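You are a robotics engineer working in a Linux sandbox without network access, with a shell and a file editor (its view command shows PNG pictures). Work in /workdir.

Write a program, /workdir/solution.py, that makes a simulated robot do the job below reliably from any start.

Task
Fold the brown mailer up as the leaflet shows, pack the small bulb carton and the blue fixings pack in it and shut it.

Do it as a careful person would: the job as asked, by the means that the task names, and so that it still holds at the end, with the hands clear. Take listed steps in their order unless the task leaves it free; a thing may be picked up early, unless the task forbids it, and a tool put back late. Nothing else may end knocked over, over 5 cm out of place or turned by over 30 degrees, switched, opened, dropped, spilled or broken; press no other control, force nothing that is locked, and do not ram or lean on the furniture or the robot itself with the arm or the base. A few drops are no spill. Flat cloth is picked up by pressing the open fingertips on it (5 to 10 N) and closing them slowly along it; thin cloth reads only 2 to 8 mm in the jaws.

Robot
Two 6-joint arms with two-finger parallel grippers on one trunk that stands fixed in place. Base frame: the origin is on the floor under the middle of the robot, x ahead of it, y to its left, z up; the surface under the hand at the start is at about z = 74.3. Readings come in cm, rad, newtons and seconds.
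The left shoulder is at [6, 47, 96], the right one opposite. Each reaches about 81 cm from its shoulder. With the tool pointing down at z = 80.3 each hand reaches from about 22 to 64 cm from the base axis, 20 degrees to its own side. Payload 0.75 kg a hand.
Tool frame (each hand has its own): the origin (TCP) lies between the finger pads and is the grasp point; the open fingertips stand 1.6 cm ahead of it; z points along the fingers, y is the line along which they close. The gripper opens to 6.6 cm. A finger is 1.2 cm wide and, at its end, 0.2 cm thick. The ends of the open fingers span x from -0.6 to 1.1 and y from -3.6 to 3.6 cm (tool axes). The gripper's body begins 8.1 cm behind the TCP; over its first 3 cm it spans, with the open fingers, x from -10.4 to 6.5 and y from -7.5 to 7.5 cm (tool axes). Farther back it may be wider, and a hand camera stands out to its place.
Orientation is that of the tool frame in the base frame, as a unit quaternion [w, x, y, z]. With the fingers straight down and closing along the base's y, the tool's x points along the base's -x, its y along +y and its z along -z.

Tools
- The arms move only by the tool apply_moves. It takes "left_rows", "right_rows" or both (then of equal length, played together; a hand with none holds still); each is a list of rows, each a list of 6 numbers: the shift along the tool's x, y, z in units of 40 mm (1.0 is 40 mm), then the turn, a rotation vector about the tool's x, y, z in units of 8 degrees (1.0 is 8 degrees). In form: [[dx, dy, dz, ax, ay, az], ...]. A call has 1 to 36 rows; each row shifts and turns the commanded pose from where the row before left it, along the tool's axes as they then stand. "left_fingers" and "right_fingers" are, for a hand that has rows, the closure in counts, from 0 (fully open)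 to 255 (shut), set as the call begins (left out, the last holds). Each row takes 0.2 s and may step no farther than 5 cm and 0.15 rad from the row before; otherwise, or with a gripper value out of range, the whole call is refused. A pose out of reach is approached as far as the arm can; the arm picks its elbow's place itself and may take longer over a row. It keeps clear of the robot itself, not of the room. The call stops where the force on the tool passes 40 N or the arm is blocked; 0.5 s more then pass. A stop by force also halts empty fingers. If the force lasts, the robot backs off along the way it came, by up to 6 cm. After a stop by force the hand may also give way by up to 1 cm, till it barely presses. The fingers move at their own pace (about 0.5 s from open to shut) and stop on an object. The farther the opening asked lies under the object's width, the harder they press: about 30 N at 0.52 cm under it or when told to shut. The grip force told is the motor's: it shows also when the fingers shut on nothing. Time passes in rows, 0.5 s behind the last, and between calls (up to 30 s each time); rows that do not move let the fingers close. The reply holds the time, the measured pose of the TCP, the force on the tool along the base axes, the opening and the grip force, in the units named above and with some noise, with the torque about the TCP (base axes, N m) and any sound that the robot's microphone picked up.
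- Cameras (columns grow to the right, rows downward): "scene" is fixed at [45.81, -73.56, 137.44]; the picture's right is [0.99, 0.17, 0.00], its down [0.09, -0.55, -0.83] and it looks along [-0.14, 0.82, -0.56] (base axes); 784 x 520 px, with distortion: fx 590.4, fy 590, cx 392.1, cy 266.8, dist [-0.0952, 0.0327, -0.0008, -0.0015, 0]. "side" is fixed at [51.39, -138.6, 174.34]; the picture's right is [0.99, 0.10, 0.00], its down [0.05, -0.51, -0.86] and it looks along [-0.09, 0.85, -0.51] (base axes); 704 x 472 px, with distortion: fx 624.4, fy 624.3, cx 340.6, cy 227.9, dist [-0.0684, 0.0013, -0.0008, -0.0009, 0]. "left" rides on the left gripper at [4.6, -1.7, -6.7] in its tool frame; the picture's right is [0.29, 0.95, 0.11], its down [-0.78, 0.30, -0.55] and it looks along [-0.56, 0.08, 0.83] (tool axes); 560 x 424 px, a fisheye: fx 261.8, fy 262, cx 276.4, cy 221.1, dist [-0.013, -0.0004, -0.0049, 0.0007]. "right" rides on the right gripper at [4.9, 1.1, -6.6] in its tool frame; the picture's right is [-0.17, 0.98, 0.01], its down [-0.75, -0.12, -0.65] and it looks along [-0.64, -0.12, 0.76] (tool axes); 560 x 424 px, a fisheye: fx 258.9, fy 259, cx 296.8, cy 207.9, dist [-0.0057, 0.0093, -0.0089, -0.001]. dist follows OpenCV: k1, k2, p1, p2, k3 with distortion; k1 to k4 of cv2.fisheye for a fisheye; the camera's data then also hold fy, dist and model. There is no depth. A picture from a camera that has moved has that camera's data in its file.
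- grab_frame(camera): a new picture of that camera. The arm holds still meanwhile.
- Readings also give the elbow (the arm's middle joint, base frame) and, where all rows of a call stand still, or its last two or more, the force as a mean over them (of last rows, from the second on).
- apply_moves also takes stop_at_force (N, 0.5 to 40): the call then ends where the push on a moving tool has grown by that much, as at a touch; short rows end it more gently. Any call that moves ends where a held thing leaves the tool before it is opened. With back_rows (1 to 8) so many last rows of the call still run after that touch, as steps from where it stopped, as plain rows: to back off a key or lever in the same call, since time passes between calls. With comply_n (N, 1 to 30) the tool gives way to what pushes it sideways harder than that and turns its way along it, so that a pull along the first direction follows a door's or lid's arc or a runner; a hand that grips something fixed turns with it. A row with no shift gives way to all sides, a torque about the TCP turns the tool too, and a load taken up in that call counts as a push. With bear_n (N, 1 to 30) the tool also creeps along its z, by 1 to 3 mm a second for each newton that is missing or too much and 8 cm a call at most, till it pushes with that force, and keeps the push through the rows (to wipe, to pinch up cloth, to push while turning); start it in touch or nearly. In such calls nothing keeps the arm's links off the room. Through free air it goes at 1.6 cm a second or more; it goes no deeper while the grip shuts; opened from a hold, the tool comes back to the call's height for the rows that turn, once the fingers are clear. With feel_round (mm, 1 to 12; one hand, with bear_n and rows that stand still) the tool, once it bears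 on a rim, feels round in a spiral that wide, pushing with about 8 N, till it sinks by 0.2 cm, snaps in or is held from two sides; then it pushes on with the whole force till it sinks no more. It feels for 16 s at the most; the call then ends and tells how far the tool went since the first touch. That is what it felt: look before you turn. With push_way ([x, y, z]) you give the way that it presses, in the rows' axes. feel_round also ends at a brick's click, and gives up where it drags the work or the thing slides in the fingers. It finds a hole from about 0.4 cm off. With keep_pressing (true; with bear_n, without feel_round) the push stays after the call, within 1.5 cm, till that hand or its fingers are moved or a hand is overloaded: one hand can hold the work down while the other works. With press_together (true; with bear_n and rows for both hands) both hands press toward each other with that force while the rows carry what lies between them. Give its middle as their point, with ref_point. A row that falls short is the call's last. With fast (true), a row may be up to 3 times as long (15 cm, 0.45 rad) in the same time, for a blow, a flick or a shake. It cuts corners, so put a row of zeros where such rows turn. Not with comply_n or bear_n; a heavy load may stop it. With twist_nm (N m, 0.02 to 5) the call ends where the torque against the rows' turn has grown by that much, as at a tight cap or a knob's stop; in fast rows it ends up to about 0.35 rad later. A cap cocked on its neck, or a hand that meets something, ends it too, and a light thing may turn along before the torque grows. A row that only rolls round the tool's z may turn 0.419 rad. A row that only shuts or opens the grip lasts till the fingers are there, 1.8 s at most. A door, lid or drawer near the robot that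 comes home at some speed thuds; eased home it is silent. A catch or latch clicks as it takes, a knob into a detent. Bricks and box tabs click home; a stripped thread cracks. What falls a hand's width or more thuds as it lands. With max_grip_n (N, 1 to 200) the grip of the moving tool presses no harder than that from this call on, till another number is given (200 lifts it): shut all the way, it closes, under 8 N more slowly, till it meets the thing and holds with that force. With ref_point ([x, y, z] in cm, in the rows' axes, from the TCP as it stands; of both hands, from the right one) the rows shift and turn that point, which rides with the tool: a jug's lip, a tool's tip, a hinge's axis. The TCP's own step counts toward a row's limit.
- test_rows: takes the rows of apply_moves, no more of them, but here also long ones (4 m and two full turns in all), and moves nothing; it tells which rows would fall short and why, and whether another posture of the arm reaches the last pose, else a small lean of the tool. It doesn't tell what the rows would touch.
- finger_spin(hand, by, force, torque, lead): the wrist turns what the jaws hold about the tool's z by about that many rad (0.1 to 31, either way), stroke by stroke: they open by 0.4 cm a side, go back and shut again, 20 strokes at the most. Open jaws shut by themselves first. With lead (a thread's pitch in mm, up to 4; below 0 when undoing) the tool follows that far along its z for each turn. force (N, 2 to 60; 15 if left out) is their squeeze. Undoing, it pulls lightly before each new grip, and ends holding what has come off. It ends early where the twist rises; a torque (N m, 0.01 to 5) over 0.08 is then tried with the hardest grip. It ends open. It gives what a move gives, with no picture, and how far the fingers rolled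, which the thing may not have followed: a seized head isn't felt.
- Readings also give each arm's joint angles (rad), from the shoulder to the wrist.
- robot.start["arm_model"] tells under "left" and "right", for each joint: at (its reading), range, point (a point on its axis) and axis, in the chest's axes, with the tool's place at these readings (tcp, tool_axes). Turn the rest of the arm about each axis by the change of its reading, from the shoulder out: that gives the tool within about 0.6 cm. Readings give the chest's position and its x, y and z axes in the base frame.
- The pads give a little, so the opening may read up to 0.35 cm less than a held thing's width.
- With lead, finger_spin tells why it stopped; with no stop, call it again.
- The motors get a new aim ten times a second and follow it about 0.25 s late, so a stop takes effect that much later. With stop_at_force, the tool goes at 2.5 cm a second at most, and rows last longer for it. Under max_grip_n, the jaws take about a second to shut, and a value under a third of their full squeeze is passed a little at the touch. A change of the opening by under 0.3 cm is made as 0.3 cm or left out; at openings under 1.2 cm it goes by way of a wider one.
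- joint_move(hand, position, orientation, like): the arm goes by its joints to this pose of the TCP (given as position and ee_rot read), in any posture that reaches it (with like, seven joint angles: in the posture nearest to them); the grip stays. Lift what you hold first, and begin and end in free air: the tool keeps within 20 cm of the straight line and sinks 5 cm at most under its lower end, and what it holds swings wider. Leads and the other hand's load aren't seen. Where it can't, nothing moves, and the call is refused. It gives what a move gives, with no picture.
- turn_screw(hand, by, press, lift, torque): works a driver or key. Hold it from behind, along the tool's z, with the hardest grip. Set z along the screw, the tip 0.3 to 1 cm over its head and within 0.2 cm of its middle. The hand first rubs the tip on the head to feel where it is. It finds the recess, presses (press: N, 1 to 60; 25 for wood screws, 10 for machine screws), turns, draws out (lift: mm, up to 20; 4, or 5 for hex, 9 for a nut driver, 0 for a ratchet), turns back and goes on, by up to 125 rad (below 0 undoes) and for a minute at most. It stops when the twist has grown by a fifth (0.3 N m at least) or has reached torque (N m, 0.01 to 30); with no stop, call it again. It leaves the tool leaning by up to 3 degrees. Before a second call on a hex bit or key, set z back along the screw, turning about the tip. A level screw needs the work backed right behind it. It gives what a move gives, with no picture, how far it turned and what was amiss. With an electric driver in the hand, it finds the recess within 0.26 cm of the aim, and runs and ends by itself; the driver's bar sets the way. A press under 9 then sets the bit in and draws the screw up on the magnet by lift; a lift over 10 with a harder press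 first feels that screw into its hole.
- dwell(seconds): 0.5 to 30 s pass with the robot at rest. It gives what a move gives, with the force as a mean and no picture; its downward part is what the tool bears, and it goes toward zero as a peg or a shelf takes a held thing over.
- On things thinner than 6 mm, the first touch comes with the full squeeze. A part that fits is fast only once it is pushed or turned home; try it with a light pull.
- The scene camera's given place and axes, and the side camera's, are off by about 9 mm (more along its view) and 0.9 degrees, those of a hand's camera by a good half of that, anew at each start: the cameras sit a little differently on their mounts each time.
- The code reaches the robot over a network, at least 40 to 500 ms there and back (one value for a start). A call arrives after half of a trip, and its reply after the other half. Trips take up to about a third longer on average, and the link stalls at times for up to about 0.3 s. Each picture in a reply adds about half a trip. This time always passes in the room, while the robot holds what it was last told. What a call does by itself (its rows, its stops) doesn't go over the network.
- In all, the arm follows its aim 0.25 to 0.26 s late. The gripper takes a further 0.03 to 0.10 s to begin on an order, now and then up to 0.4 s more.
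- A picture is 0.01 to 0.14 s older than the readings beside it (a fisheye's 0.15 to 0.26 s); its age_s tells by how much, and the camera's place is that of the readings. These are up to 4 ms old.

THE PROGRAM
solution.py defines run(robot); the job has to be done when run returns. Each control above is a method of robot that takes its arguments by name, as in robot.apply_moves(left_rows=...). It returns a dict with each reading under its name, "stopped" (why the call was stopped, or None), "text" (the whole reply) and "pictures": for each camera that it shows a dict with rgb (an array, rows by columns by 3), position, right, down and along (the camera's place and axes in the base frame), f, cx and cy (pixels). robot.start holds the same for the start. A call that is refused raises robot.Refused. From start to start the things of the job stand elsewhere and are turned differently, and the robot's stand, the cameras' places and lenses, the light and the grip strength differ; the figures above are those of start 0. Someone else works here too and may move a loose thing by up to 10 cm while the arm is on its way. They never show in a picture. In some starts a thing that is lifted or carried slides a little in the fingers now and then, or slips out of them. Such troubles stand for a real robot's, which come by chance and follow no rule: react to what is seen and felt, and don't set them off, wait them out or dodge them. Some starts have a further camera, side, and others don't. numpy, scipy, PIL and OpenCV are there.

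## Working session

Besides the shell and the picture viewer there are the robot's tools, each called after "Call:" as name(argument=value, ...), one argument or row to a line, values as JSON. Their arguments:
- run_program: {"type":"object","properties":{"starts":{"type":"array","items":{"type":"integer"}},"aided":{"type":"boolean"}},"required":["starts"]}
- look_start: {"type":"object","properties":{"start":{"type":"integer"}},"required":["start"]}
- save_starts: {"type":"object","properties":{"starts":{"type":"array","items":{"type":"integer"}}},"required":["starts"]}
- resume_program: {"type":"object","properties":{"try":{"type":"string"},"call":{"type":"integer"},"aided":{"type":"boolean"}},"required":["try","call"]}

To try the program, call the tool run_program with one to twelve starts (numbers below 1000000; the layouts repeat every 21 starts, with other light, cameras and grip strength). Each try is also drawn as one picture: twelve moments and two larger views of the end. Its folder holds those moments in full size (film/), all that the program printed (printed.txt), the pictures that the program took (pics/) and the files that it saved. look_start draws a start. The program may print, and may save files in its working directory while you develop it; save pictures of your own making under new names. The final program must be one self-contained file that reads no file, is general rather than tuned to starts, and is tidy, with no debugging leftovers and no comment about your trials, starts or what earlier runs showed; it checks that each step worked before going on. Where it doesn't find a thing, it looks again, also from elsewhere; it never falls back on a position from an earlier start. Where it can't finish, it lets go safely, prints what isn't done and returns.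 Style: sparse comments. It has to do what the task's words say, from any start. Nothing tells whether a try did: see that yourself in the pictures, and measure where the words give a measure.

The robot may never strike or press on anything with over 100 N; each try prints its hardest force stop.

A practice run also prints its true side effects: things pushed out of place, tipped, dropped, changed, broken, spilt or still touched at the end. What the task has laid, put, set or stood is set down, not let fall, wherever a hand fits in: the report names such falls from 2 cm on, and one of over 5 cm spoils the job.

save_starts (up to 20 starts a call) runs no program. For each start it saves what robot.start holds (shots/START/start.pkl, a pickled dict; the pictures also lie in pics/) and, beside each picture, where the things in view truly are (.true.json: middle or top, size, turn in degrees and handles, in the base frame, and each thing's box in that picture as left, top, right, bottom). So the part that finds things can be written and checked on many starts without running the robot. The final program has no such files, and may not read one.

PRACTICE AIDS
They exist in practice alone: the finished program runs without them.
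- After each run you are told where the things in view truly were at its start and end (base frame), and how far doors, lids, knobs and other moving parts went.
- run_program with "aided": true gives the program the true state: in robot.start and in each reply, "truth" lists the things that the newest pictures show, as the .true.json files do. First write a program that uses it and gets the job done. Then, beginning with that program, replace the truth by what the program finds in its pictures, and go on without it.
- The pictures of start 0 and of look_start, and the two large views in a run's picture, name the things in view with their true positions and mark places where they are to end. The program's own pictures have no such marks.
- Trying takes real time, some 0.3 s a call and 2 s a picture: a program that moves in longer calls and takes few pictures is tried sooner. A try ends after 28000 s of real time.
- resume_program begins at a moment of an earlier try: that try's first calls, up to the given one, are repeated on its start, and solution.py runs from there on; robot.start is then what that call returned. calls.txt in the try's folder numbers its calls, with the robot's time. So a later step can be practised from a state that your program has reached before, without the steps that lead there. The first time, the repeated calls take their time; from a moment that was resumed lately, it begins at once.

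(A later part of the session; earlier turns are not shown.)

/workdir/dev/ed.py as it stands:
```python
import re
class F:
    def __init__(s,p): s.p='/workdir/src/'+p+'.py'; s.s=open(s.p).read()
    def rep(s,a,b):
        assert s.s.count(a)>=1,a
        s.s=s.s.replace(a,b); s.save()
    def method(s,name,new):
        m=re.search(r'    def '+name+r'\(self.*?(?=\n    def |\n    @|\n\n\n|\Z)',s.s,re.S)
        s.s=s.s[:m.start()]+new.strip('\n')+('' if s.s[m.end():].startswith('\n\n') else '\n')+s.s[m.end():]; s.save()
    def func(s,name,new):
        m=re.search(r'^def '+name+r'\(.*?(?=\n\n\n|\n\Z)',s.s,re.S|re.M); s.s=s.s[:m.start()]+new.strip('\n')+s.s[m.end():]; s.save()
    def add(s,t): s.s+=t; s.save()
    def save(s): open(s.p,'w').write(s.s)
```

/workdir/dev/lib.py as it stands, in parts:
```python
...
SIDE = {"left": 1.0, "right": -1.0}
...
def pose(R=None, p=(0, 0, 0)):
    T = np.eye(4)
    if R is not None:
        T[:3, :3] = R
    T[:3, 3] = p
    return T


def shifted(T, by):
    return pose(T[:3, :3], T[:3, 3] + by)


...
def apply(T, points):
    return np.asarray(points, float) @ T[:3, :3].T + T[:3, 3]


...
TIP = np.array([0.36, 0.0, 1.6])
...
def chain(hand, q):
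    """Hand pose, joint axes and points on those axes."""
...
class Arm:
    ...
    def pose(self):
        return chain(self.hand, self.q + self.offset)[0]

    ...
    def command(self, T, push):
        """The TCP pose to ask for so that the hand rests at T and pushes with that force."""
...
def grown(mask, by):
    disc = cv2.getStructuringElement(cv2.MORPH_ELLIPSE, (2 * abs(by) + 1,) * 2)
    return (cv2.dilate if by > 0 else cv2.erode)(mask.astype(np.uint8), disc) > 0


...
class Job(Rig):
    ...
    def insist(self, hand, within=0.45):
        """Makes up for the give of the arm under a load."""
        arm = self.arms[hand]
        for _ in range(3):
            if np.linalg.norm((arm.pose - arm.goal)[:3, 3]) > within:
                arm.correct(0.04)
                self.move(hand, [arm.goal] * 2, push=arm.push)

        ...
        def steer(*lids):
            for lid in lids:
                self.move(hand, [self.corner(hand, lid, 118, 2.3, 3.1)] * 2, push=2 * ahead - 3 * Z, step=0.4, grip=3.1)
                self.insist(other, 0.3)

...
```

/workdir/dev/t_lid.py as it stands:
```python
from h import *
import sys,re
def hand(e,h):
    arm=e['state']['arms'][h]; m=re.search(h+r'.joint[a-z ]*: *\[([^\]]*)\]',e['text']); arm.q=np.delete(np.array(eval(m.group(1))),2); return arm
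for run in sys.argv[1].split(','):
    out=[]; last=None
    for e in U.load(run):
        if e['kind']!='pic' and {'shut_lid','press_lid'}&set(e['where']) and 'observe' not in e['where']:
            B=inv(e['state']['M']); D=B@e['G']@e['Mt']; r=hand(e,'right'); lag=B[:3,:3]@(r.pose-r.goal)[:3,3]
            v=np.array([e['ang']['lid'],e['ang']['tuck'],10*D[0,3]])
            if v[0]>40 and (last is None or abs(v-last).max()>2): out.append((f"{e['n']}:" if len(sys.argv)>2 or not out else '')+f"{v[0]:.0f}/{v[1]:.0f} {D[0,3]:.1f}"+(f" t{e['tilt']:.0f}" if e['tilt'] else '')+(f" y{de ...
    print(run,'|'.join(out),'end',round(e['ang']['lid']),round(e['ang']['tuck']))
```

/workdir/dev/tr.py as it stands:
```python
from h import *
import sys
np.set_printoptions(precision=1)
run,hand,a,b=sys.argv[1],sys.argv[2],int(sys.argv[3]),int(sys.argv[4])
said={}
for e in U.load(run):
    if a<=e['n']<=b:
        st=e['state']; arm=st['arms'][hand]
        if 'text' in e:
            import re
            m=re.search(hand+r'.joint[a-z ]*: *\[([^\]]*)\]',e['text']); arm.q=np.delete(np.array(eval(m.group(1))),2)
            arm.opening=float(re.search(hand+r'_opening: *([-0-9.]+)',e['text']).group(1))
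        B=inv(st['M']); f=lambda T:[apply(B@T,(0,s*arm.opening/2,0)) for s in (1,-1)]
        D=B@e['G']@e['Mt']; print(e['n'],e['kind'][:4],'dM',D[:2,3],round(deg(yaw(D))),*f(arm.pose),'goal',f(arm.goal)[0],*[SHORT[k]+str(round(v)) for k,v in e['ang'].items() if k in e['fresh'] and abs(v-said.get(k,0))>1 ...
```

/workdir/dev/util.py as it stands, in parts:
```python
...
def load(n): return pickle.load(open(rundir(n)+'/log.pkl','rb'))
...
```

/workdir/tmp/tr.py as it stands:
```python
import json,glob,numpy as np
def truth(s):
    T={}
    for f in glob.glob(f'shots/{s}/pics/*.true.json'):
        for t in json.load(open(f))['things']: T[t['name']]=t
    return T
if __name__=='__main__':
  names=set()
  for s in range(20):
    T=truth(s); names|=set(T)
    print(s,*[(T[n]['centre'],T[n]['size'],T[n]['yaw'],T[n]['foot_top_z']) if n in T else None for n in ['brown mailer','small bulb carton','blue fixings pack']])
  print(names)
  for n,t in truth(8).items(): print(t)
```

Call:
run_program(
  starts=[18,28,21,27],
  aided=true,
)

```text
start 18: the program ran to its end; ended at 1248 s after 651 calls; force stops 0; side effects: none; picture: runs/063_start18/film.png
truly, at the start (base frame, cm): brown mailer middle [38.1, 1.8, 74.5], turned -121.0 degrees; small bulb carton middle [35.0, -38.1, 75.9], turned -108.0 degrees; brown mailer inside top [38.5, 1.6, 74.7], turned -121.0 degrees; blue fixings pack middle [34.7, 27.7, 75.3], turned -113.0 degrees; brown mailer front wall middle [31.0, 6.0, 74.5], turned to 0.0 degrees (shut 90.0, open 0.0); brown mailer right front ear middle [25.3, -3.8, 74.5], turned to -0.0 degrees (shut 90.0, open 0.0); brown mailer right inner wall middle [28.6, -14.2, 74.5], turned to 0.0 degrees (shut 90.0, open 0.0); brown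 mailer left front ear middle [36.9, 15.7, 74.5], turned to -0.0 degrees (shut 90.0, open 0.0); brown mailer right wall top middle [30.3, -11.5, 74.5], turned to 0.0 degrees (shut 90.0, open 0.0); brown mailer right outer wall middle [31.9, -8.7, 74.5], turned to -0.0 degrees (shut 90.0, open 0.0); brown mailer right back ear middle [39.4, -12.1, 74.5], turned to 0.0 degrees (shut 90.0, open 0.0); brown mailer left outer wall middle [44.4, 12.4, 74.5], turned to -0.0 degrees (shut 90.0, open 0.0); brown mailer right lid wing middle [47.1, -15.5, 74.5], turned to 0.0 degrees (shut 90.0, open 0.0); brown mailer left wall top middle [46.0, 15.1, 74.5], turned to 0.0 degrees (shut 90.0, open 0.0); brown mailer back wall middle [45.3, -2.4, 74.5], turned to -0.0 degrees (shut 90.0, open 0.0); brown mailer left inner wall middle [47.7, 17.9, 74.5], turned to 0.0 degrees (shut 90.0, open 0.0)
truly, at the end (base frame, cm): brown mailer middle [36.2, 0.1, 74.5], turned -87.0 degrees; small bulb carton middle [36.8, -3.8, 76.2], turned 3.0 degrees; blue fixings pack middle [37.0, 4.1, 75.6], turned 1.0 degrees; brown mailer right wall top middle [36.7, -8.9, 80.4], turned to 79.8 degrees (shut 90.0, open 0.0); brown mailer left wall top middle [35.8, 9.1, 80.4], turned to 83.9 degrees (shut 90.0, open 0.0); brown mailer right outer wall middle [36.7, -9.2, 77.5], turned to 89.6 degrees (shut 90.0, open 0.0); brown mailer right inner wall middle [36.7, -8.5, 77.6], turned to 99.4 degrees (shut 90.0, open 0.0); brown mailer right lid wing middle [36.7, -8.0, 78.0], turned to 93.5 degrees (shut 90.0, open 0.0); brown mailer left outer wall middle [35.8, 9.4, 77.5], turned to 89.5 degrees (shut 90.0, open 0.0); brown mailer left back ear middle [38.8, 9.3, 77.3], turned to 89.5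 degrees (shut 90.0, open 0.0); brown mailer right front ear middle [33.7, -9.1, 77.3], turned to 89.5 degrees (shut 90.0, open 0.0); brown mailer left inner wall middle [35.8, 8.7, 77.6], turned to 95.4 degrees (shut 90.0, open 0.0); brown mailer left lid wing middle [35.9, 8.2, 78.0], turned to 93.0 degrees (shut 90.0, open 0.0); brown mailer left front ear middle [32.7, 8.9, 77.3], turned to 89.5 degrees (shut 90.0, open 0.0); brown mailer lid middle [36.3, 0.1, 80.1], turned to 91.5 degrees (shut 90.0, open 0.0); brown mailer back wall middle [41.6, 0.4, 77.5], turned to 91.1 degrees (shut 90.0, open 0.0)
truly, parts that move: brown mailer front wall turns from 90 (shut) to 0 (open) degrees: 0 at the start, 0 to 146.3 on the way, 89.3 at the end; brown mailer right front ear turns from 90 (shut) to 0 (open) degrees: -0 at the start, -22.9 to 157.7 on the way, 89.5 at the end; brown mailer right inner wall turns from 90 (shut) to 0 (open) degrees: 0 at the start, 0 to 108.3 on the way, 99.4 at the end; brown mailer left front ear turns from 90 (shut) to 0 (open) degrees: -0 at the start, -22.9 to 161.4 on the way, 89.5 at the end; brown mailer right wall top turns from 90 (shut) to 0 (open) degrees: 0 at the start, -0.1 to 99 on the way, 79.8 at the end; brown mailer right outer wall turns from 90 (shut) to 0 (open) degrees: -0 at the start, -0.1 to 90.5 on the way, 89.6 at the end; brown mailer right back ear turns from 90 (shut) to 0 (open) degrees: 0 at the start, -22.6 to 148.9 on the way, 89.5 at the end; brown mailer left outer wall turns from 90 (shut) to 0 (open) degrees: -0 at the start, -0.1 to 90.5 on the way, 89.5 at the end

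start 28: the program ran to its end; ended at 1376 s after 669 calls; force stops 0; side effects: none; picture: runs/063_start28/film.png
truly, at the start (base frame, cm): brown mailer middle [37.5, 1.9, 74.7], turned -97.0 degrees; small bulb carton middle [43.1, -37.7, 76.2], turned -83.0 degrees; brown mailer inside top [37.9, 1.8, 74.9], turned -97.0 degrees; blue fixings pack middle [31.7, 23.7, 75.5], turned -77.0 degrees; brown mailer left front ear middle [30.7, 14.1, 74.7], turned to -0.0 degrees (shut 90.0, open 0.0); brown mailer left outer wall middle [38.9, 14.0, 74.7], turned to -0.0 degrees (shut 90.0, open 0.0); brown mailer left wall top middle [39.3, 17.3, 74.7], turned to 0.0 degrees (shut 90.0, open 0.0); brown mailer front wall middle [29.3, 2.8, 74.7], turned to 0.0 degrees (shut 90.0, open 0.0); brown mailer left inner wall middle [39.7, 20.4, 74.7], turned to 0.0 degrees (shut 90.0, open 0.0); brown mailer right wall top middle [35.8, -13.5, 74.7], turned to 0.0 degrees (shut 90.0, open 0.0); brown mailer right inner wall middle [35.4, -16.7, 74.7], turned to 0.0 degrees (shut 90.0, open 0.0); brown mailer left back ear middle [46.9, 12.2, 74.7], turned to 0.0 degrees (shut 90.0, open 0.0); brown mailer right outer wall middle [36.2, -10.3, 74.7], turned to -0.0 degrees (shut 90.0, open 0.0); brown mailer right front ear middle [28.1, -8.5, 74.7], turned to -0.0 degrees (shut 90.0, open 0.0); brown mailer back wall middle [45.8, 0.9, 74.7], turned to -0.0 degrees (shut 90.0, open 0.0); brown mailer right back ear middle [44.4, -10.3, 74.7], turned to 0.0 degrees (shut 90.0, open 0.0)
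truly, at the end (base frame, cm): brown mailer middle [34.9, -0.2, 74.7], turned -76.0 degrees; small bulb carton middle [37.0, -4.6, 76.5], turned 14.0 degrees; brown mailer inside top [35.3, -0.1, 74.9], turned -76.0 degrees; blue fixings pack middle [34.9, 3.6, 75.8], turned -167.0 degrees; brown mailer right wall top middle [37.2, -8.9, 80.6], turned to 81.0 degrees (shut 90.0, open 0.0); brown mailer left wall top middle [32.7, 8.5, 80.6], turned to 84.9 degrees (shut 90.0, open 0.0); brown mailer right outer wall middle [37.2, -9.3, 77.7], turned to 89.6 degrees (shut 90.0, open 0.0); brown mailer right front ear middle [34.2, -9.7, 77.5], turned to 89.5 degrees (shut 90.0, open 0.0); brown mailer left back ear middle [35.6, 9.3, 77.5], turned to 89.5 degrees (shut 90.0, open 0.0); brown mailer right inner wall middle [37.1, -8.6, 77.8], turned to 98.2 degrees (shut 90.0, open 0.0); brown mailer right lid wing middle [37.0, -8.0, 78.2], turned to 92.3 degrees (shut 90.0, open 0.0); brown mailer left outer wall middle [32.6, 8.9, 77.7], turned to 89.5 degrees (shut 90.0, open 0.0); brown mailer left lid wing middle [33.0, 7.7, 78.2], turned to 91.7 degrees (shut 90.0, open 0.0); brown mailer left inner wall middle [32.8, 8.2, 77.8], turned to 94.4 degrees (shut 90.0, open 0.0); brown mailer right back ear middle [40.0, -8.2, 77.5], turned to 89.5 degrees (shut 90.0, open 0.0); brown mailer left front ear middle [29.7, 7.8, 77.5], turned to 89.5 degrees (shut 90.0, open 0.0)
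truly, parts that move: brown mailer left front ear turns from 90 (shut) to 0 (open) degrees: -0 at the start, -18.5 to 156.1 on the way, 89.5 at the end; brown mailer left outer wall turns from 90 (shut) to 0 (open) degrees: -0 at the start, -0.1 to 90.5 on the way, 89.5 at the end; brown mailer left wall top turns from 90 (shut) to 0 (open) degrees: 0 at the start, 0 to 99 on the way, 84.9 at the end; brown mailer front wall turns from 90 (shut) to 0 (open) degrees: 0 at the start, 0 to 144.6 on the way, 89.4 at the end; brown mailer left inner wall turns from 90 (shut) to 0 (open) degrees: 0 at the start, 0 to 106 on the way, 94.4 at the end; brown mailer right wall top turns from 90 (shut) to 0 (open) degrees: 0 at the start, -0.1 to 99 on the way, 81 at the end; brown mailer right inner wall turns from 90 (shut) to 0 (open) degrees: 0 at the start, 0 to 106.5 on the way, 98.2 at the end; brown mailer left back ear turns from 90 (shut) to 0 (open) degrees: 0 at the start, -35.4 to 154.8 on the way, 89.5 at the end

start 21: the program ran to its end; ended at 1195 s after 625 calls; force stops 0; side effects: none; picture: runs/063_start21/film.png
truly, at the start (base frame, cm): brown mailer middle [37.2, 3.2, 74.5], turned -48.0 degrees; small bulb carton middle [38.0, -24.3, 75.9], turned -74.0 degrees; brown mailer inside top [37.5, 3.4, 74.6], turned -48.0 degrees; blue fixings pack middle [30.0, 40.4, 75.2], turned -111.0 degrees; brown mailer left lid wing middle [42.7, 21.9, 74.5], turned to 0.0 degrees (shut 90.0, open 0.0); brown mailer left back ear middle [35.7, 17.1, 74.5], turned to 0.0 degrees (shut 90.0, open 0.0); brown mailer left inner wall middle [24.8, 17.1, 74.5], turned to 0.0 degrees (shut 90.0, open 0.0); brown mailer left wall top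 middle [26.9, 14.8, 74.5], turned to 0.0 degrees (shut 90.0, open 0.0); brown mailer left outer wall middle [29.0, 12.3, 74.5], turned to -0.0 degrees (shut 90.0, open 0.0); brown mailer front wall middle [31.0, -2.3, 74.5], turned to 0.0 degrees (shut 90.0, open 0.0); brown mailer lid middle [49.5, 14.1, 74.5], turned to -0.0 degrees (shut 90.0, open 0.0); brown mailer right front ear middle [38.6, -10.7, 74.5], turned to -0.0 degrees (shut 90.0, open 0.0); brown mailer back wall middle [43.4, 8.7, 74.5], turned to -0.0 degrees (shut 90.0, open 0.0); brown mailer left front ear middle [23.5, 6.3, 74.5], turned to -0.0 degrees (shut 90.0, open 0.0); brown mailer tuck flap middle [55.3, 19.3, 74.5], turned to -0.0 degrees (shut 90.0, open 0.0); brown mailer right outer wall middle [45.3, -6.0, 74.5], turned to -0.0 degrees (shut 90.0, open 0.0)
truly, at the end (base frame, cm): brown mailer middle [35.6, 0.9, 74.5], turned -82.0 degrees; small bulb carton middle [36.7, -3.6, 76.2], turned 9.0 degrees; brown mailer inside top [36.0, 0.9, 74.6], turned -82.0 degrees; blue fixings pack middle [36.3, 4.4, 75.5], turned 7.0 degrees; brown mailer right wall top middle [36.9, -8.1, 80.3], turned to 80.8 degrees (shut 90.0, open 0.0); brown mailer left wall top middle [34.3, 9.8, 80.3], turned to 84.7 degrees (shut 90.0, open 0.0); brown mailer left back ear middle [37.2, 10.2, 77.2], turned to 89.5 degrees (shut 90.0, open 0.0); brown mailer right outer wall middle [36.9, -8.4, 77.4], turned to 89.6 degrees (shut 90.0, open 0.0); brown mailer left outer wall middle [34.2, 10.1, 77.4], turned to 89.5 degrees (shut 90.0, open 0.0); brown mailer right inner wall middle [36.8, -7.7, 77.5], turned to 98.4 degrees (shut 90.0, open 0.0); brown mailer right front ear middle [33.9, -8.5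, 77.3], turned to 89.5 degrees (shut 90.0, open 0.0); brown mailer right lid wing middle [36.8, -7.1, 77.9], turned to 92.8 degrees (shut 90.0, open 0.0); brown mailer left inner wall middle [34.3, 9.4, 77.5], turned to 94.6 degrees (shut 90.0, open 0.0); brown mailer left lid wing middle [34.5, 8.8, 77.9], turned to 94.9 degrees (shut 90.0, open 0.0); brown mailer right back ear middle [39.8, -7.6, 77.2], turned to 89.5 degrees (shut 90.0, open 0.0); brown mailer left front ear middle [31.3, 9.3, 77.3], turned to 89.5 degrees (shut 90.0, open 0.0)
truly, parts that move: brown mailer left lid wing turns from 90 (shut) to 0 (open) degrees: 0 at the start, 0 to 162.6 on the way, 94.9 at the end; brown mailer left back ear turns from 90 (shut) to 0 (open) degrees: 0 at the start, -27.8 to 153.2 on the way, 89.5 at the end; brown mailer left inner wall turns from 90 (shut) to 0 (open) degrees: 0 at the start, 0 to 107 on the way, 94.6 at the end; brown mailer left wall top turns from 90 (shut) to 0 (open) degrees: 0 at the start, -0.1 to 98.9 on the way, 84.7 at the end; brown mailer left outer wall turns from 90 (shut) to 0 (open) degrees: -0 at the start, -0 to 90.5 on the way, 89.5 at the end; brown mailer front wall turns from 90 (shut) to 0 (open) degrees: 0 at the start, 0 to 146.9 on the way, 89.3 at the end; brown mailer lid turns from 90 (shut) to 0 (open) degrees: -0 at the start, -2.6 to 91.5 on the way, 91.5 at the end; brown mailer right front ear turns from 90 (shut) to 0 (open) degrees: -0 at the start, -24.6 to 155.2 on the way, 89.5 at the end

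start 27: the program ran to its end; ended at 1241 s after 637 calls; force stops 0; side effects: none; picture: runs/063_start27/film.png
truly, at the start (base frame, cm): brown mailer middle [36.0, 5.1, 74.0], turned -97.0 degrees; small bulb carton middle [30.2, -29.1, 75.6], turned -107.0 degrees; brown mailer inside top [36.4, 5.0, 74.2], turned -97.0 degrees; blue fixings pack middle [34.4, 39.0, 74.8], turned -94.0 degrees; brown mailer right wall top middle [34.2, -10.3, 74.0], turned to 0.0 degrees (shut 90.0, open 0.0); brown mailer right outer wall middle [34.6, -7.1, 74.0], turned to -0.0 degrees (shut 90.0, open 0.0); brown mailer right inner wall middle [33.9, -13.5, 74.0], turned to 0.0 degrees (shut 90.0, open 0.0); brown mailer right front ear middle [26.6, -5.3, 74.0], turned to -0.0 degrees (shut 90.0, open 0.0); brown mailer right back ear middle [42.8, -7.2, 74.0], turned to 0.0 degrees (shut 90.0, open 0.0); brown mailer front wall middle [27.8, 6.0, 74.0], turned to 0.0 degrees (shut 90.0, open 0.0); brown mailer back wall middle [44.3, 4.1, 74.0], turned to -0.0 degrees (shut 90.0, open 0.0); brown mailer right lid wing middle [51.2, -7.1, 74.0], turned to 0.0 degrees (shut 90.0, open 0.0); brown mailer left front ear middle [29.2, 17.3, 74.0], turned to -0.0 degrees (shut 90.0, open 0.0); brown mailer lid middle [52.4, 3.2, 74.0], turned to -0.0 degrees (shut 90.0, open 0.0); brown mailer left outer wall middle [37.4, 17.2, 74.0], turned to -0.0 degrees (shut 90.0, open 0.0); brown mailer left wall top middle [37.8, 20.4, 74.0], turned to 0.0 degrees (shut 90.0, open 0.0)
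truly, at the end (base frame, cm): brown mailer middle [35.2, 0.5, 74.0], turned -81.0 degrees; small bulb carton middle [36.7, -3.4, 75.9], turned 8.0 degrees; brown mailer inside top [35.6, 0.5, 74.2], turned -81.0 degrees; blue fixings pack middle [35.5, 4.3, 75.1], turned -173.0 degrees; brown mailer right wall top middle [36.6, -8.4, 79.9], turned to 80.7 degrees (shut 90.0, open 0.0); brown mailer left wall top middle [33.8, 9.4, 79.9], turned to 83.0 degrees (shut 90.0, open 0.0); brown mailer right outer wall middle [36.6, -8.8, 77.0], turned to 89.6 degrees (shut 90.0, open 0.0); brown mailer left back ear middle [36.7, 9.8, 76.8], turned to 89.5 degrees (shut 90.0, open 0.0); brown mailer right front ear middle [33.6, -8.9, 76.8], turned to 89.5 degrees (shut 90.0, open 0.0); brown mailer right inner wall middle [36.5, -8.1, 77.1], turned to 98.5 degrees (shut 90.0, open 0.0); brown mailer left outer wall middle [33.7, 9.7, 77.0], turned to 89.6 degrees (shut 90.0, open 0.0); brown mailer right lid wing middle [36.5, -7.5, 77.5], turned to 94.0 degrees (shut 90.0, open 0.0); brown mailer left inner wall middle [33.8, 9.0, 77.1], turned to 96.2 degrees (shut 90.0, open 0.0); brown mailer left lid wing middle [34.0, 8.4, 77.5], turned to 94.0 degrees (shut 90.0, open 0.0); brown mailer right back ear middle [39.5, -8.0, 76.8], turned to 89.5 degrees (shut 90.0, open 0.0); brown mailer left front ear middle [30.8, 8.9, 76.8], turned to 89.5 degrees (shut 90.0, open 0.0)
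truly, parts that move: brown mailer right wall top turns from 90 (shut) to 0 (open) degrees: 0 at the start, 0 to 99 on the way, 80.7 at the end; brown mailer right outer wall turns from 90 (shut) to 0 (open) degrees: -0 at the start, -0.1 to 90.4 on the way, 89.6 at the end; brown mailer right inner wall turns from 90 (shut) to 0 (open) degrees: 0 at the start, 0 to 103.4 on the way, 98.5 at the end; brown mailer right front ear turns from 90 (shut) to 0 (open) degrees: -0 at the start, -20 to 157.1 on the way, 89.5 at the end; brown mailer right back ear turns from 90 (shut) to 0 (open) degrees: 0 at the start, -25.3 to 150 on the way, 89.5 at the end; brown mailer front wall turns from 90 (shut) to 0 (open) degrees: 0 at the start, 0 to 145.2 on the way, 89.4 at the end; brown mailer back wall turns from 90 (shut) to 0 (open) degrees: -0 at the start, -0.1 to 146.8 on the way, 91.1 at the end; brown mailer right lid wing turns from 90 (shut) to 0 (open) degrees: 0 at the start, 0 to 164.7 on the way, 94 at the end
```

```bash
cd /workdir; dev/o; cd dev; python3 t_lid.py 63.18,63.28,63.21,63.27
```

```text
== runs/063_start18
cal True [0.3 0.1 0. ]|36 rton35,-38|36 pack35,28|38 pack35,28|49 pack28,33|56 make_room|77 place moved 1.4,0.7,-4|98 place|118 pry li10|138 pry ri11|156 pry lbe13/16|185 lift_back B43|205 bend B87 rfe8/1|229 place|247 pry F11|267 bend F88|290 place|308 bend rbe93/89|321 bend rfe95|334 fold_sides|347 bend lbe93|360 bend lfe99/96|375 bend B87|388 raise_side lo39|! 400 [lock_side] left|! 405 [lock_side] click, click|414 lock_side lo90|429 fold_sides|442 raise_side ro38 rt9/1 ri6/13|! 454 [lock_side] left|! 458 [lock_side] click, click|468 lock_side ro88 rt71/80|481 fold_sides|483 rton35,-38|499 rton37,-4 err [-1.3 0.4 -0.6]|506 pack lt79/84|508 pack28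,33|522 pack37,4|529 pack|548 fold_tuck T54 li100/95|578 fold_wing rw92|605 fold_wing lw96/93|639 shut_lid L85/91|651 press_lid L86/92|The mailer is folded, packed and shut.
== runs/063_start21
cal True [-0.2 -0.7 0.1]|36 rton38,-25|36 pack29,40|38 rton38,-25|49 rton29,-30|56 make_room|77 place|96 pry li14|116 pry ri11|135 pry lbe14|163 lift_back B43|183 bend B88|207 place|225 pry F14/11|246 bend F88|269 place|287 bend rbe93|302 bend rfe87|315 fold_sides|328 bend lbe89/91|341 bend lfe97|355 bend B88|367 raise_side lo41|! 382 [lock_side] click, click|391 lock_side lo88 lt69/80|404 fold_sides|417 raise_side ro41 rt-6/1 ri19/13|! 432 [lock_side] click, click|441 lock_side ro89|453 fold_sides li100/95|455 rton29,-30|471 rton37,-4 err [-1.2 0.2 -0.5]|478 pack|480 pack29,40 err [ 0.6 -0. 0.1]|495 pack37,3|502 pack|521 fold_tuck T54|551 fold_wing lt77/85 rw91|! 565 [swing_wing] left|580 fold_wing lw94|613 shut_lid moved -0.6,0.1,9 L86/91|625 press_lid L86/92|The mailer is folded, packed and shut.
== runs/063_start27
cal True [0.6 0.1 0. ]|36 rton31,-29|36 pack35,39|38 rton31,-29|49 rton28,-29|56 make_room|77 place|96 pry li10|116 pry ri11|135 pry lbe14|166 lift_back B42|186 bend B88 rfe6/1|210 place|230 pry F13|251 bend F87|274 place|293 bend rbe89|307 bend rfe95|320 fold_sides|333 bend lbe95/92|346 bend lfe95/93|359 bend B88|371 raise_side lo40|! 386 [lock_side] click, click|395 lock_side lo88|408 fold_sides|422 raise_side ro40 rt-4/1|! 440 [lock_side] click, click|449 lock_side ro91|461 fold_sides|463 rton28,-29|479 rton37,-3 err [-1.4 0. -0.5]|486 pack|488 pack35,39|503 pack37,4|510 pack|529 fold_tuck T55 lt78/83|! 546 [swing_wing] left|561 fold_wing rw93|! 576 [swing_wing] left|591 fold_wing lw93|625 shut_lid moved -0.9,-0.1,7 L86/91|637 press_lid L86/92|The mailer is folded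, packed and shut.
== runs/063_start28
cal True [-0.3 0.4 -0. ]|36 rton43,-37|36 pack31,24|38 pack31,24|49 pack29,33|56 make_room|77 place|96 pry li11|114 pry ri13|132 pry lbe15|161 lift_back B44|181 bend B90|205 place|224 pry F13|242 bend F87|265 place|284 bend rbe91|297 bend share[79] ERR -0.4,0.1,1 rfe95|310 fold_sides|323 bend lbe95/92|336 bend lfe95|349 bend B90|362 raise_side lo41|! 377 [lock_side] click, click|386 lock_side lo89 lt70/81|399 fold_sides|412 raise_side ro42|! 427 [lock_side] click, click|436 lock_side ro89 rt70/81|448 fold_sides li100/94|450 rton43,-37|464 rton37,-4 err [-1.4 0.1 -0.5]|471 pack|473 pack29,33|487 pack37,4|494 pack|513 fold_tuck T54|543 fold_wing lt77/85 rw92|570 fold_wing lw91|! 579 [steer] left|621 shut_lid moved -1.3,0.1,9 L31|657 shut_lid moved -1.0,-0.4,5 L87/91|669 press_lid L86/91 T94/88|The mailer is folded, packed and shut.
63.18 610:48/88 0.2|53/95 1.2|53/97 1.1|52/100 0.9|52/105 0.6|56/110 0.4|63/113 0.3|70/115 0.2|68/104 -0.1|75/101 -0.3|83/96 -0.4|91/88 -0.4|91/88 0.1 end 92 88
63.28 575:48/90 0.2|52/101 0.9|52/99 1.0|52/101 0.7|52/104 0.6|58/107 0.5|57/112 0.2|63/115 0.2|43/120 -0.4|47/125 -0.5|54/127 -0.5|62/129 -0.5|40/129 -0.7|45/131 -0.8|53/132 -0.8|60/133 -0.7|49/93 0.3|50/113 0.7|48/117 0.5|53/121 0.5|60/125 0.1|67/126 0.1|66/111 -0.4|72/103 -0.6|81/97 -0.7|90/90 -0.7|91/89 0.2 end 91 88
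63.21 585:49/87 0.1|54/96 1.0|53/103 0.6|52/106 0.3|57/111 0.3|64/112 0.1|71/115 0.0|70/104 -0.1|76/101 -0.3|84/95 -0.3|91/88 -0.4|91/88 0.0 end 92 88
63.27 596:49/88 0.1|52/102 0.9|51/107 0.6|57/115 0.4|57/118 0.2|57/120 0.0|64/120 -0.0|71/120 -0.0|71/103 -0.1|77/100 -0.5|83/96 -0.5|91/88 -0.5|91/88 -0.7|91/88 0.1 end 92 88
```

```bash
cd /workdir/dev; python3 t_lid.py 63.28,63.27 v; python3 tr.py 63.28 right 586 592;  python3 tr.py 63.27 right 608 612; python3 - <<'E'
from h import *
import re
for run,a,b in (('63.28',583,590),('63.27',606,611)):
  for e in U.load(run):
    if a<=e['n']<=b: print(e['n'],re.search(r'right_contact_force: *(\[[^\]]*\])',e['text']).group(1),e['state']['arms']['right'].trim*1000)
E
```

```text
63.28 575:48/90 0.2 y0 lag-0.2,-0.2|579:52/101 0.9 y2 lag-0.3,-0.3|580:52/99 1.0 y2 lag-0.1,-0.0|583:52/101 0.7 y4 lag-0.2,0.7|584:52/104 0.6 y5 lag-0.2,0.7|585:58/107 0.5 y5 lag-0.1,0.6|588:57/112 0.2 y6 lag-0.2,0.6|589:63/115 0.2 y6 lag-0.1,0.6|593:43/120 -0.4 y8 lag-0.1,0.5|598:47/125 -0.5 y9 lag0.0,0.6|599:54/127 -0.5 y9 lag0.1,0.6|600:62/129 -0.5 y9 lag0.1,0.5|601:40/129 -0.7 y9 lag0.3,0.5|606:45/131 -0.8 y9 lag0.2,0.7|607:53/132 -0.8 y9 lag0.2,0.5|608:60/133 -0.7 y8 lag0.2,0.5|631:49/93 0.3 y1 lag0.1,-0.5|632:50/113 0.7 y2 lag0.1,-0.3|636:48/117 0.5 y4 lag0.1,-0.3|637:53/121 0.5 y4 lag0.4,-0.2|641:60/125 0.1 y5 lag0.3,-0.3|642:67/126 0.1 y5 lag0.3,-0.3|643:66/111 -0.4 y5 lag0.4,-0.3|644:72/103 -0.6 y5 lag0.5,0.0|645:81/97 -0.7 y5 lag0.4,-0.2|646:90/90 -0.7 y5 lag0.4,-0.1|658:91/89 0.2 y-0 lag0.1,-0.1 end 91 88
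63.27 596:49/88 0.1 y0 lag-0.3,-0.0|601:52/102 0.9 y3 lag-0.2,-0.3|605:51/107 0.6 y4 lag-0.2,-0.3|606:57/115 0.4 y6 lag-0.0,-0.5|607:57/118 0.2 y6 lag-0.1,-0.5|608:57/120 0.0 y7 lag-0.2,-0.5|609:64/120 -0.0 y7 lag-0.1,-0.5|610:71/120 -0.0 y7 lag-0.0,-0.4|611:71/103 -0.1 y7 lag0.3,-0.5|612:77/100 -0.5 y7 lag0.2,-0.4|613:83/96 -0.5 y7 lag0.2,-0.2|614:91/88 -0.5 y7 lag0.2,-0.2|615:91/88 -0.7 y7 lag0.1,-0.3|626:91/88 0.1 y-0 lag-0.1,-0.3 end 92 88
586 appl dM [0.5 0.5] 5 [-4.2  0.3  8.4] [-2.   0.2 10.4] goal [-4.1 -0.   7.8] F91 B91 L58 T107 lbe90 lfe90 lw92 lo90 lt85 li94 rw92 rt81
587 appl dM [0.5 0.5] 5 [-4.2  0.3  8.4] [-2.   0.2 10.4] goal [-4.1 -0.   7.8]
588 appl dM [0.2 0.5] 6 [-4.3  0.3  8.4] [-2.1  0.3 10.5] goal [-4.1 -0.   7.8] T112 rbe90
589 appl dM [0.2 0.5] 6 [-4.3  0.3  7.3] [-2.4  0.3  9.6] goal [-4.2 -0.   6.6] L63 T115
590 appl dM [0.1 0.6] 6 [-4.4  0.4  7.3] [-2.5  0.3  9.6] goal [-4.2 -0.   6.6]
591 appl dM [0.1 0.6] 6 [-4.4  0.4  7.3] [-2.5  0.3  9.6] goal [-4.2 -0.   6.6]
592 appl dM [0.  0.6] 7 [-4.4  0.4  7.3] [-2.5  0.3  9.6] goal [-4.2 -0.   6.6] T117
608 appl dM [0.  0.1] 7 [-3.9 -0.1  8.4] [-1.5 -0.1 10.2] goal [-3.7 -0.   9. ] F91 B91 L57 T120 lbe90 lw94 lo90 lt83 li96 rfe90 rw94 rt81
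609 appl dM [-0.   0.2] 7 [-4.1 -0.1  7.4] [-1.9 -0.1  9.4] goal [-4.  -0.   7.8] L64 lfe90
610 appl dM [-0.   0.2] 7 [-4.2 -0.1  6.2] [-2.3 -0.1  8.5] goal [-4.2 -0.   6.7] L71
611 appl dM [-0.1  0.1] 7 [-5.4 -0.1  5.2] [-2.2 -0.1  8.3] goal [-5.6 -0.   5.7] T103
612 appl dM [-0.5 -0. ] 7 [-6.8 -0.1  5.7] [-2.7 -0.3  7.6] goal [-7.   0.2  6.1] L77 T100
583 [-1.8, 1.6, 4.0] [0. 0. 0. 0. 0. 0.]
584 [-3.6, 0.4, 4.9] [0. 0. 0. 0. 0. 0.]
585 [-2.3, 0.5, 5.1] [0. 0. 0. 0. 0. 0.]
586 [-2.8, 0.9, 6.3] [0. 0. 0. 0. 0. 0.]
587 [-2.3, 0.5, 5.0] [0. 0. 0. 0. 0. 0.]
588 [-2.5, 0.4, 5.5] [0. 0. 0. 0. 0. 0.]
589 [-3.5, 1.3, 4.7] [0. 0. 0. 0. 0. 0.]
590 [-2.1, 0.3, 5.4] [0. 0. 0. 0. 0. 0.]
606 [-2.2, 1.4, 4.1] [0. 0. 0. 0. 0. 0.]
607 [-1.9, -0.9, 4.1] [0. 0. 0. 0. 0. 0.]
608 [-2.8, -0.5, 4.3] [0. 0. 0. 0. 0. 0.]
609 [-3.3, -1.6, 3.8] [0. 0. 0. 0. 0. 0.]
610 [-2.3, -0.2, 3.7] [0. 0. 0. 0. 0. 0.]
611 [0.9, 0.0, -3.3] [0. 0. 0. 0. 0. 0.]
```

```bash
cd /workdir/dev; cat > t_stop.py <<'E'
from h import *
import re,sys
def hand(e,h):
    arm=copy.copy(e['state']['arms'][h]); m=re.search(h+r'.joint[a-z ]*: *\[([^\]]*)\]',e['text']); arm.q=np.delete(np.array(eval(m.group(1))),2); return arm
f=lambda v:','.join(f'{10*x:.0f}' for x in v)
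for run in sys.argv[1].split(','):
    L=[e for e in U.load(run) if e['kind']!='pic']
    for i,e in enumerate(L):
        m=re.search(r'stop.*',e['text'])
        if not m: continue
        out=[]
        for h in SIDE:
            a=hand(e,h); mv=not np.allclose(a.sent,L[i-1]['state']['arms'][h].sent); d=(a.sent-chain(h,a.q)[0]@pose(None,-TIP))[:3,3]
            for k in range(i+1,len(L)):
                x=L[k]
                if x['where'][-1:]==['travel'] and np.linalg.norm((x['state']['arms'][h].goal-L[k-1]['state']['arms'][h].goal)[:3,3])>3:
                    b=hand(x,h); out.append(f"{h[0]}{'*' if mv else ''} cmd-meas {f(d)} later {f((b.pose-b.goal)[:3,3])}"); break
        print(run,e['n'],e['where'][-1],m.group(0)[8:34],*out,sep=' | ')
print(m and m.group(0))
E
python3 t_stop.py 63.28,63.27,63.18,63.21,60.16,60.15,60.19,60.17,58.3,58.4,58.9; grep -h -m1 'left the tool' ../runs/063_start28/calls.txt | cut -c1-400; python3 - <<'E'
from h import *
for e in U.load('63.28'):
    if e['n']==579: print([l for l in e['text'].split('\n') if 'stop' in l])
E
```

```text
63.28 | 579 | steer | in row 4 (right hand): the | l cmd-meas -2,-7,18 later 3,-3,10 | r* cmd-meas 9,-4,0 later 1,-0,7
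63.27 | 546 | swing_wing | in row 4 (right hand): the | l cmd-meas 1,1,-6 later -0,-2,9 | r* cmd-meas -0,1,17 later 2,-0,5
63.27 | 576 | swing_wing | in row 4 (left hand): the  | l* cmd-meas -0,-6,18 later 3,2,4 | r cmd-meas 1,-3,-5 later -0,1,10
63.18 | 400 | lock_side | in row 4 (left hand): the  | l* cmd-meas 7,-2,11 later 0,1,6 | r cmd-meas -1,-2,-4 later 3,-2,8
63.18 | 454 | lock_side | in row 4 (right hand): the | l cmd-meas -2,0,-6 later 1,-1,9 | r* cmd-meas 3,3,15 later 0,-1,8
63.21 | 565 | swing_wing | in row 4 (left hand): the  | l* cmd-meas 1,-4,18 later 1,1,4 | r cmd-meas 1,-5,-7 later -0,0,7
60.16 | 428 | lock_side | in row 4 (left hand): the  | l* cmd-meas 4,-3,16 later -0,-1,7 | r cmd-meas -3,-2,-6 later 1,1,7
60.16 | 483 | lock_side | in row 4 (right hand): the | l cmd-meas -6,2,-8 later 1,1,5 | r* cmd-meas 2,3,14 later 1,2,8
60.16 | 597 | swing_wing | in row 4 (right hand): the | l cmd-meas 2,1,-4 later 2,-1,7 | r* cmd-meas 1,8,17 later 1,-0,5
60.16 | 627 | swing_wing | in row 3 (left hand): the  | l* cmd-meas 1,-7,16 later 3,1,5 | r cmd-meas 3,-2,-7 later -1,-1,6
60.15 | 492 | lock_side | in row 4 (right hand): the | l cmd-meas -3,1,-11 later 1,0,6 | r* cmd-meas 2,6,17 later 1,-1,6
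60.19 | 489 | lock_side | in row 4 (right hand): the | l cmd-meas -6,1,-6 later -2,-1,8 | r* cmd-meas 1,5,13 later 3,0,10
60.17 | 654 | shut_lid |  far: 1, the hardest at 40 | l* cmd-meas -15,-8,-37 later 1,-0,7 | r cmd-meas -1,1,17 later -0,1,8
60.17 | 655 | withdraw |  far: 1, the hardest at 40 | l* cmd-meas -1,-0,0 later 1,-0,7 | r* cmd-meas -1,0,6 later -0,1,8
60.17 | 656 | withdraw |  far: 1, the hardest at 40 | l cmd-meas -1,-0,0 later 1,-0,7 | r* cmd-meas -2,-1,5 later -0,1,8
60.17 | 657 | travel |  far: 1, the hardest at 40 | l* cmd-meas 2,-0,11 later 0,1,5 | r cmd-meas -2,-1,5 later -0,1,8
60.17 | 658 | travel |  far: 1, the hardest at 40 | l cmd-meas 4,-1,11 later 0,1,5 | r cmd-meas -2,-1,5 later -0,1,8
60.17 | 659 | travel |  far: 1, the hardest at 40 | r cmd-meas -2,-1,5 later -0,1,8
60.17 | 661 | travel |  far: 1, the hardest at 40 | r cmd-meas -1,-1,6 later -0,1,8
60.17 | 662 | travel |  far: 1, the hardest at 40 | r* cmd-meas 2,1,9 later -0,-0,-1
60.17 | 663 | travel |  far: 1, the hardest at 40 | r* cmd-meas 2,1,4 later -0,-0,-1
60.17 | 665 | travel |  far: 1, the hardest at 40 | r* cmd-meas 1,0,9 later -0,0,-0
60.17 | 667 | travel |  far: 1, the hardest at 40 | r cmd-meas 2,0,10 later -0,0,-0
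60.17 | 669 | travel |  far: 1, the hardest at 40 | r* cmd-meas 1,2,6 later -1,1,-1
60.17 | 671 | travel |  far: 1, the hardest at 40 | r* cmd-meas 3,-1,8 later -0,0,-1
60.17 | 673 | travel |  far: 1, the hardest at 40
60.17 | 675 | withdraw |  far: 1, the hardest at 40
60.17 | 676 | withdraw |  far: 1, the hardest at 40
60.17 | 677 | withdraw |  far: 1, the hardest at 40
60.17 | 678 | withdraw |  far: 1, the hardest at 40
58.3 | 451 | lock_side | in row 4 (right hand): the | l cmd-meas -6,-0,-11 later -1,-1,8 | r* cmd-meas 2,4,16 later 0,0,6
58.3 | 562 | swing_wing | in row 4 (right hand): the | l cmd-meas -1,3,-5 later -0,0,7 | r* cmd-meas 1,2,16 later 3,-2,5
58.9 | 421 | lock_side | in row 4 (left hand): the  | l* cmd-meas 1,-4,14 later 1,0,7 | r cmd-meas -4,-2,-1 later -2,-0,8
None
['stopped in row 4 (right hand): the held thing left the tool; the commanded pose is now the measured one']
```

```bash
cd /workdir/dev; python3 - <<'E'
from ed import F
f=F('10_arm')
f.method('resync','''
    def resync(self, stopped=False):
        self.goal, self.push = self.pose, np.zeros(3)
        if stopped:
            self.sent = shifted(chain(self.hand, self.q)[0] @ pose(None, -TIP), DROOP)
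        else:
            self.sent = self.command(self.goal, self.push)
''')
f.rep('WIDE = 6.6\n','DROOP = 0.65 * Z\nWIDE = 6.6\n')
f=F('40_rig'); f.rep('apply(arm.pose, -TIP) + 0.65 * Z)','apply(arm.pose, -TIP) + DROOP)')
f=F('50_job')
f.rep('''                self.insist(other, 0.3)

        steer(48)''','''                self.insist(other, 0.3)
            return (arm.pose - arm.goal)[2, 3]

        steer(48)''')
f.rep('''            steer(55, 62, 69)
            if (arm.pose - arm.goal)[2, 3] < 0.45:
''','''            free_lag = steer(55)
            if steer(62, 69) < free_lag + 0.9:
''')
E
./build; cat v_it.py t_in2.py; python3 v_it.py 63.18:499 63.21:471 63.27:479 63.28:464 60.17:485 60.15:535
```

```text
from t_fo import *
ims=[]
for a in sys.argv[1:]:
    run,n=a.split(':'); e=[e for e in U.load(run) if e['n']==int(n)][0]
    p=picture(e); M=e['state']['M']; cov=p.covered(M,e['state']['angles']); im=np.clip(p.rgb*1.3,0,255).astype(np.uint8)
    odd=lib.odd_pixels(p,cov) if hasattr(lib,'odd_pixels') else grown(grown(grown(np.where(grown(cov, 8), (p.blue > 0.13) | (p.tint > 0.5) & (p.shade > 0.6), (abs(p.blue) > 0.11) | (p.tint > -0.1) | p.dark) & ~p.blind, 2), -5), 3)
    im[odd&~grown(odd,-1)]=(255,0,255)
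    for name in SIZES:
        for f in sightings(p,name,M[2,3],cov):
            if f[0]<.8:
                print(a,name[-4:],round(f[0],2),f[1][:3,3],f[2],apply(e['G'],e['items'][name]['centre']))
                for q in p.project(apply(f[1],CORNERS*f[2])): cv2.circle(im,tuple(np.round(q).astype(int)),2,(255,255,0),-1)
    ims.append(im)
U.save('a',U.grid(ims,3,560))
from t_fo import *
for run in sys.argv[1].split(','):
    L=U.load(run); out=[]
    for e in L:
        if e['kind']=='pic' and e['where'][-1]=='handle' and 'pack' in e['where']:
            p=picture(e); M=e['state']['M']; cov=p.covered(M,e['state']['angles'])
            for name in SIZES:
                c=apply(e['G'],e['items'][name]['centre'])
                if abs(c[1]-M[1,3])<9 and (c[1]>M[1,3])==(e['cam']=='left'): out+=[name[-4:]]+[f"{f[0]:.2f} {(f[1][:3,3]-c).round(1)}" for f in sightings(p,name,M[2,3],cov) if f[0]<.4]
    print(run,*out)
63.18:499 rton 0.6 [39.65 -4.13 76.71] [2.21 1.97 4.7 ] [37.03 -4.01 76.21]
63.18:499 rton 0.26 [35.69 -3.59 75.65] [5.11 2.88 2.57] [37.03 -4.01 76.21]
63.18:499 rton 0.74 [ 21.42 -29.05  75.01] [2.8  1.34 1.29] [37.03 -4.01 76.21]
63.21:471 rton 0.58 [39.05 -3.58 76.85] [1.93 2.29 4.75] [36.59 -4.   76.32]
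63.21:471 rton 0.25 [35.37 -3.78 75.82] [5.38 2.98 2.69] [36.59 -4.   76.32]
63.27:479 rton 0.54 [40.2  -3.28 76.36] [2.04 2.43 5.03] [37.26 -3.49 75.9 ]
63.27:479 rton 0.18 [35.84 -3.46 75.37] [6.4  3.22 3.03] [37.26 -3.49 75.9 ]
63.28:464 rton 0.59 [39.37 -3.74 76.95] [1.92 2.38 4.84] [37.42 -3.64 76.48]
63.28:464 rton 0.21 [35.99 -3.51 75.93] [5.51 3.16 2.8 ] [37.42 -3.64 76.48]
60.17:485 rton 0.14 [36.44 -3.85 75.07] [7.66 3.41 3.41] [36.91 -3.68 75.41]
60.15:535 rton 0.76 [41.94 -8.3  75.4 ] [1.4  2.07 1.34] [37.15 -3.65 76.58]
60.15:535 rton 0.1 [37.08 -3.7  76.33] [7.26 3.16 3.2 ] [37.15 -3.65 76.58]
```

View /workdir/tmp/a.png

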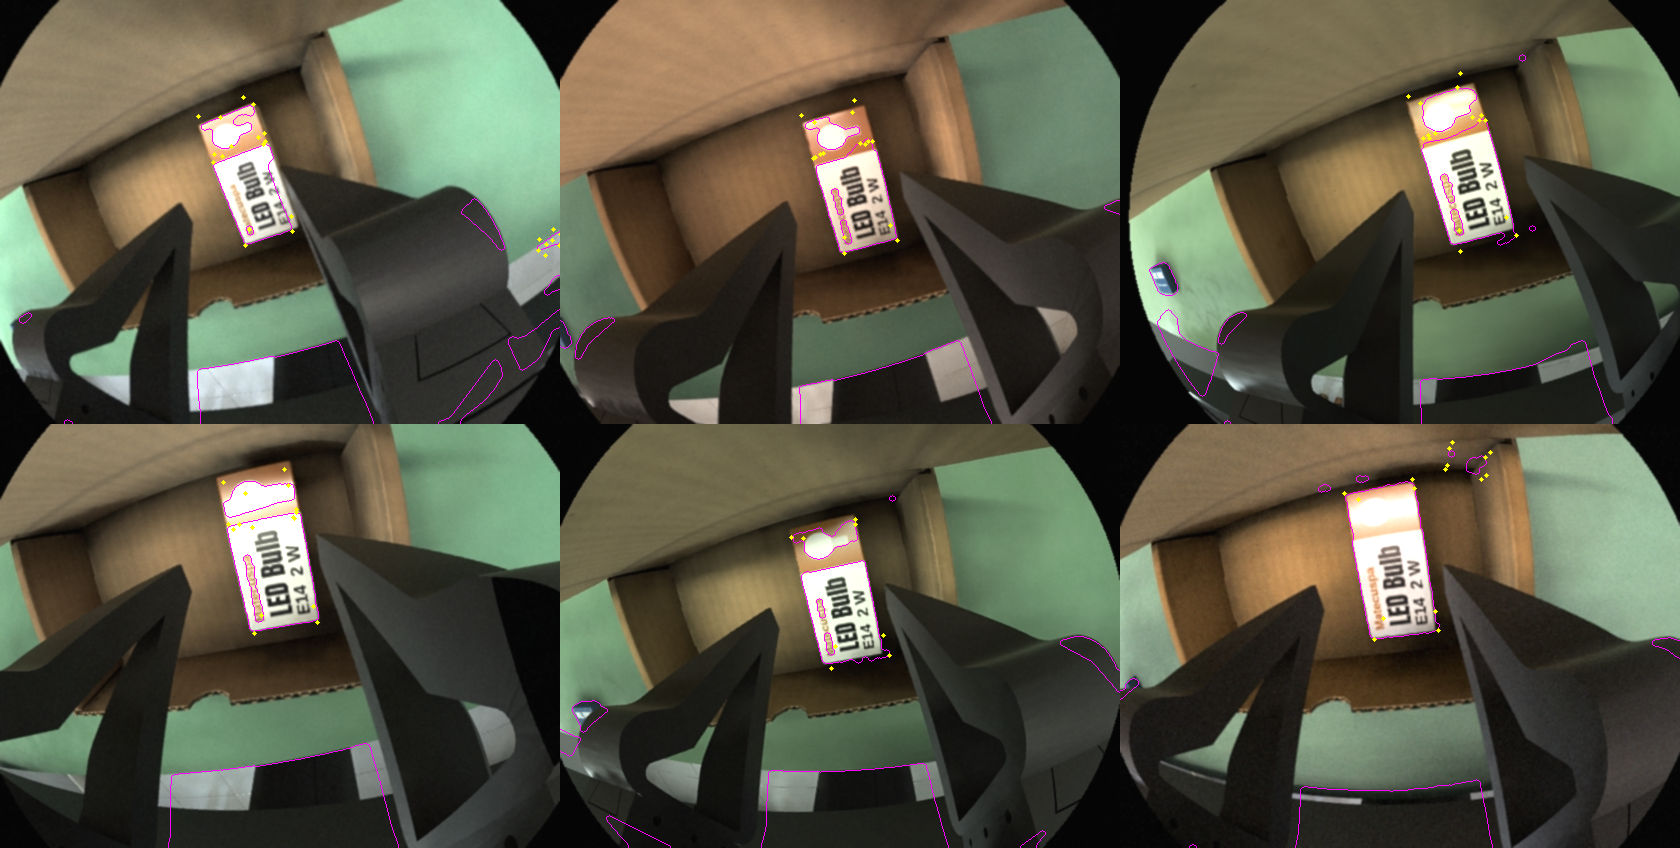

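```bash
cd /workdir/dev; python3 - <<'E'
from ed import F
f=F('33_items')
f.rep('''    count, labels = cv2.connectedComponents(odd.astype(np.uint8))
    for patch in (labels == k for k in range(1, count)):
''','''    patches = {}
    for linked in odd, odd | grown(odd & mailer, 13):  # print of the card's own colour splits a thing in the box
        count, labels = cv2.connectedComponents(linked.astype(np.uint8))
        patches.update({(patch.argmax(), patch.sum()): patch for patch in (odd & (labels == k) for k in range(1, count))})
    for patch in patches.values():
''')
E
./build; python3 t_in2.py 63.18,63.21,63.27,63.28,60.15,60.16,60.17,60.19,58.3,58.4,58.9,57.2,57.11,57.13; cd ..; dev/full 8 | tail -2
```

```text
63.18 rton 0.26 [-1.3  0.4 -0.6] 0.10 [-0.1  0.3 -0.4] pack 0.04 [-0.3 -0.2 -0.3] 0.31 [ 0.1 -0.2 -0.3]
63.21 rton 0.25 [-1.2  0.2 -0.5] 0.11 [-0.3  0.4 -0.4] pack 0.04 [-0.1  0.1 -0.2]
63.27 rton 0.18 [-1.4  0.  -0.5] 0.27 [-0.5 -0.2 -0.3] pack 0.04 [-0.1 -0.2 -0.4]
63.28 rton 0.21 [-1.4  0.1 -0.5] 0.13 [-0.7  0.1 -0.4] pack 0.04 [-0.2 -0.2 -0.3]
60.15 rton 0.10 [-0.1 -0.1 -0.3] pack 0.06 [-0.1 -0.3 -0.4]
60.16 rton 0.05 [ 0.   0.3 -0.3] pack 0.03 [-0.2 -0.1 -0.3]
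60.17 rton 0.14 [-0.5 -0.2 -0.3] pack 0.07 [-0.3 -0.1 -0.2]
60.19 rton 0.12 [ 0.  -0.2 -0.3] pack 0.05 [-0.1  0.2 -0.3]
58.3 rton 0.04 [-0.2  0.3 -0.3] pack 0.04 [-0.1 -0.1 -0.5]
58.4 rton 0.11 [ 0.1  0.1 -0.4] pack 0.04 [-0.1 -0.2 -0.3]
58.9 rton 0.04 [-0.1  0.2 -0.3] pack 0.05 [-0.1 -0.1 -0.4]
57.2 rton 0.08 [-0.1  0.2 -0.4] 0.25 [-0.6 -0.2 -0.3] pack 0.08 [-0.1 -0.2 -0.4]
57.11 rton 0.04 [-0.1  0.1 -0.3] pack 0.05 [-0.2 -0.1 -0.3]
57.13 rton 0.05 [-0.1 -0.1 -0.3] 0.18 [ 0.3  0.1 -0.2] pack 0.05 [-0.  -0.2 -0.3]
The mailer is folded, packed and shut. Not all four tabs were heard to click.
calls 721 time 1321
```

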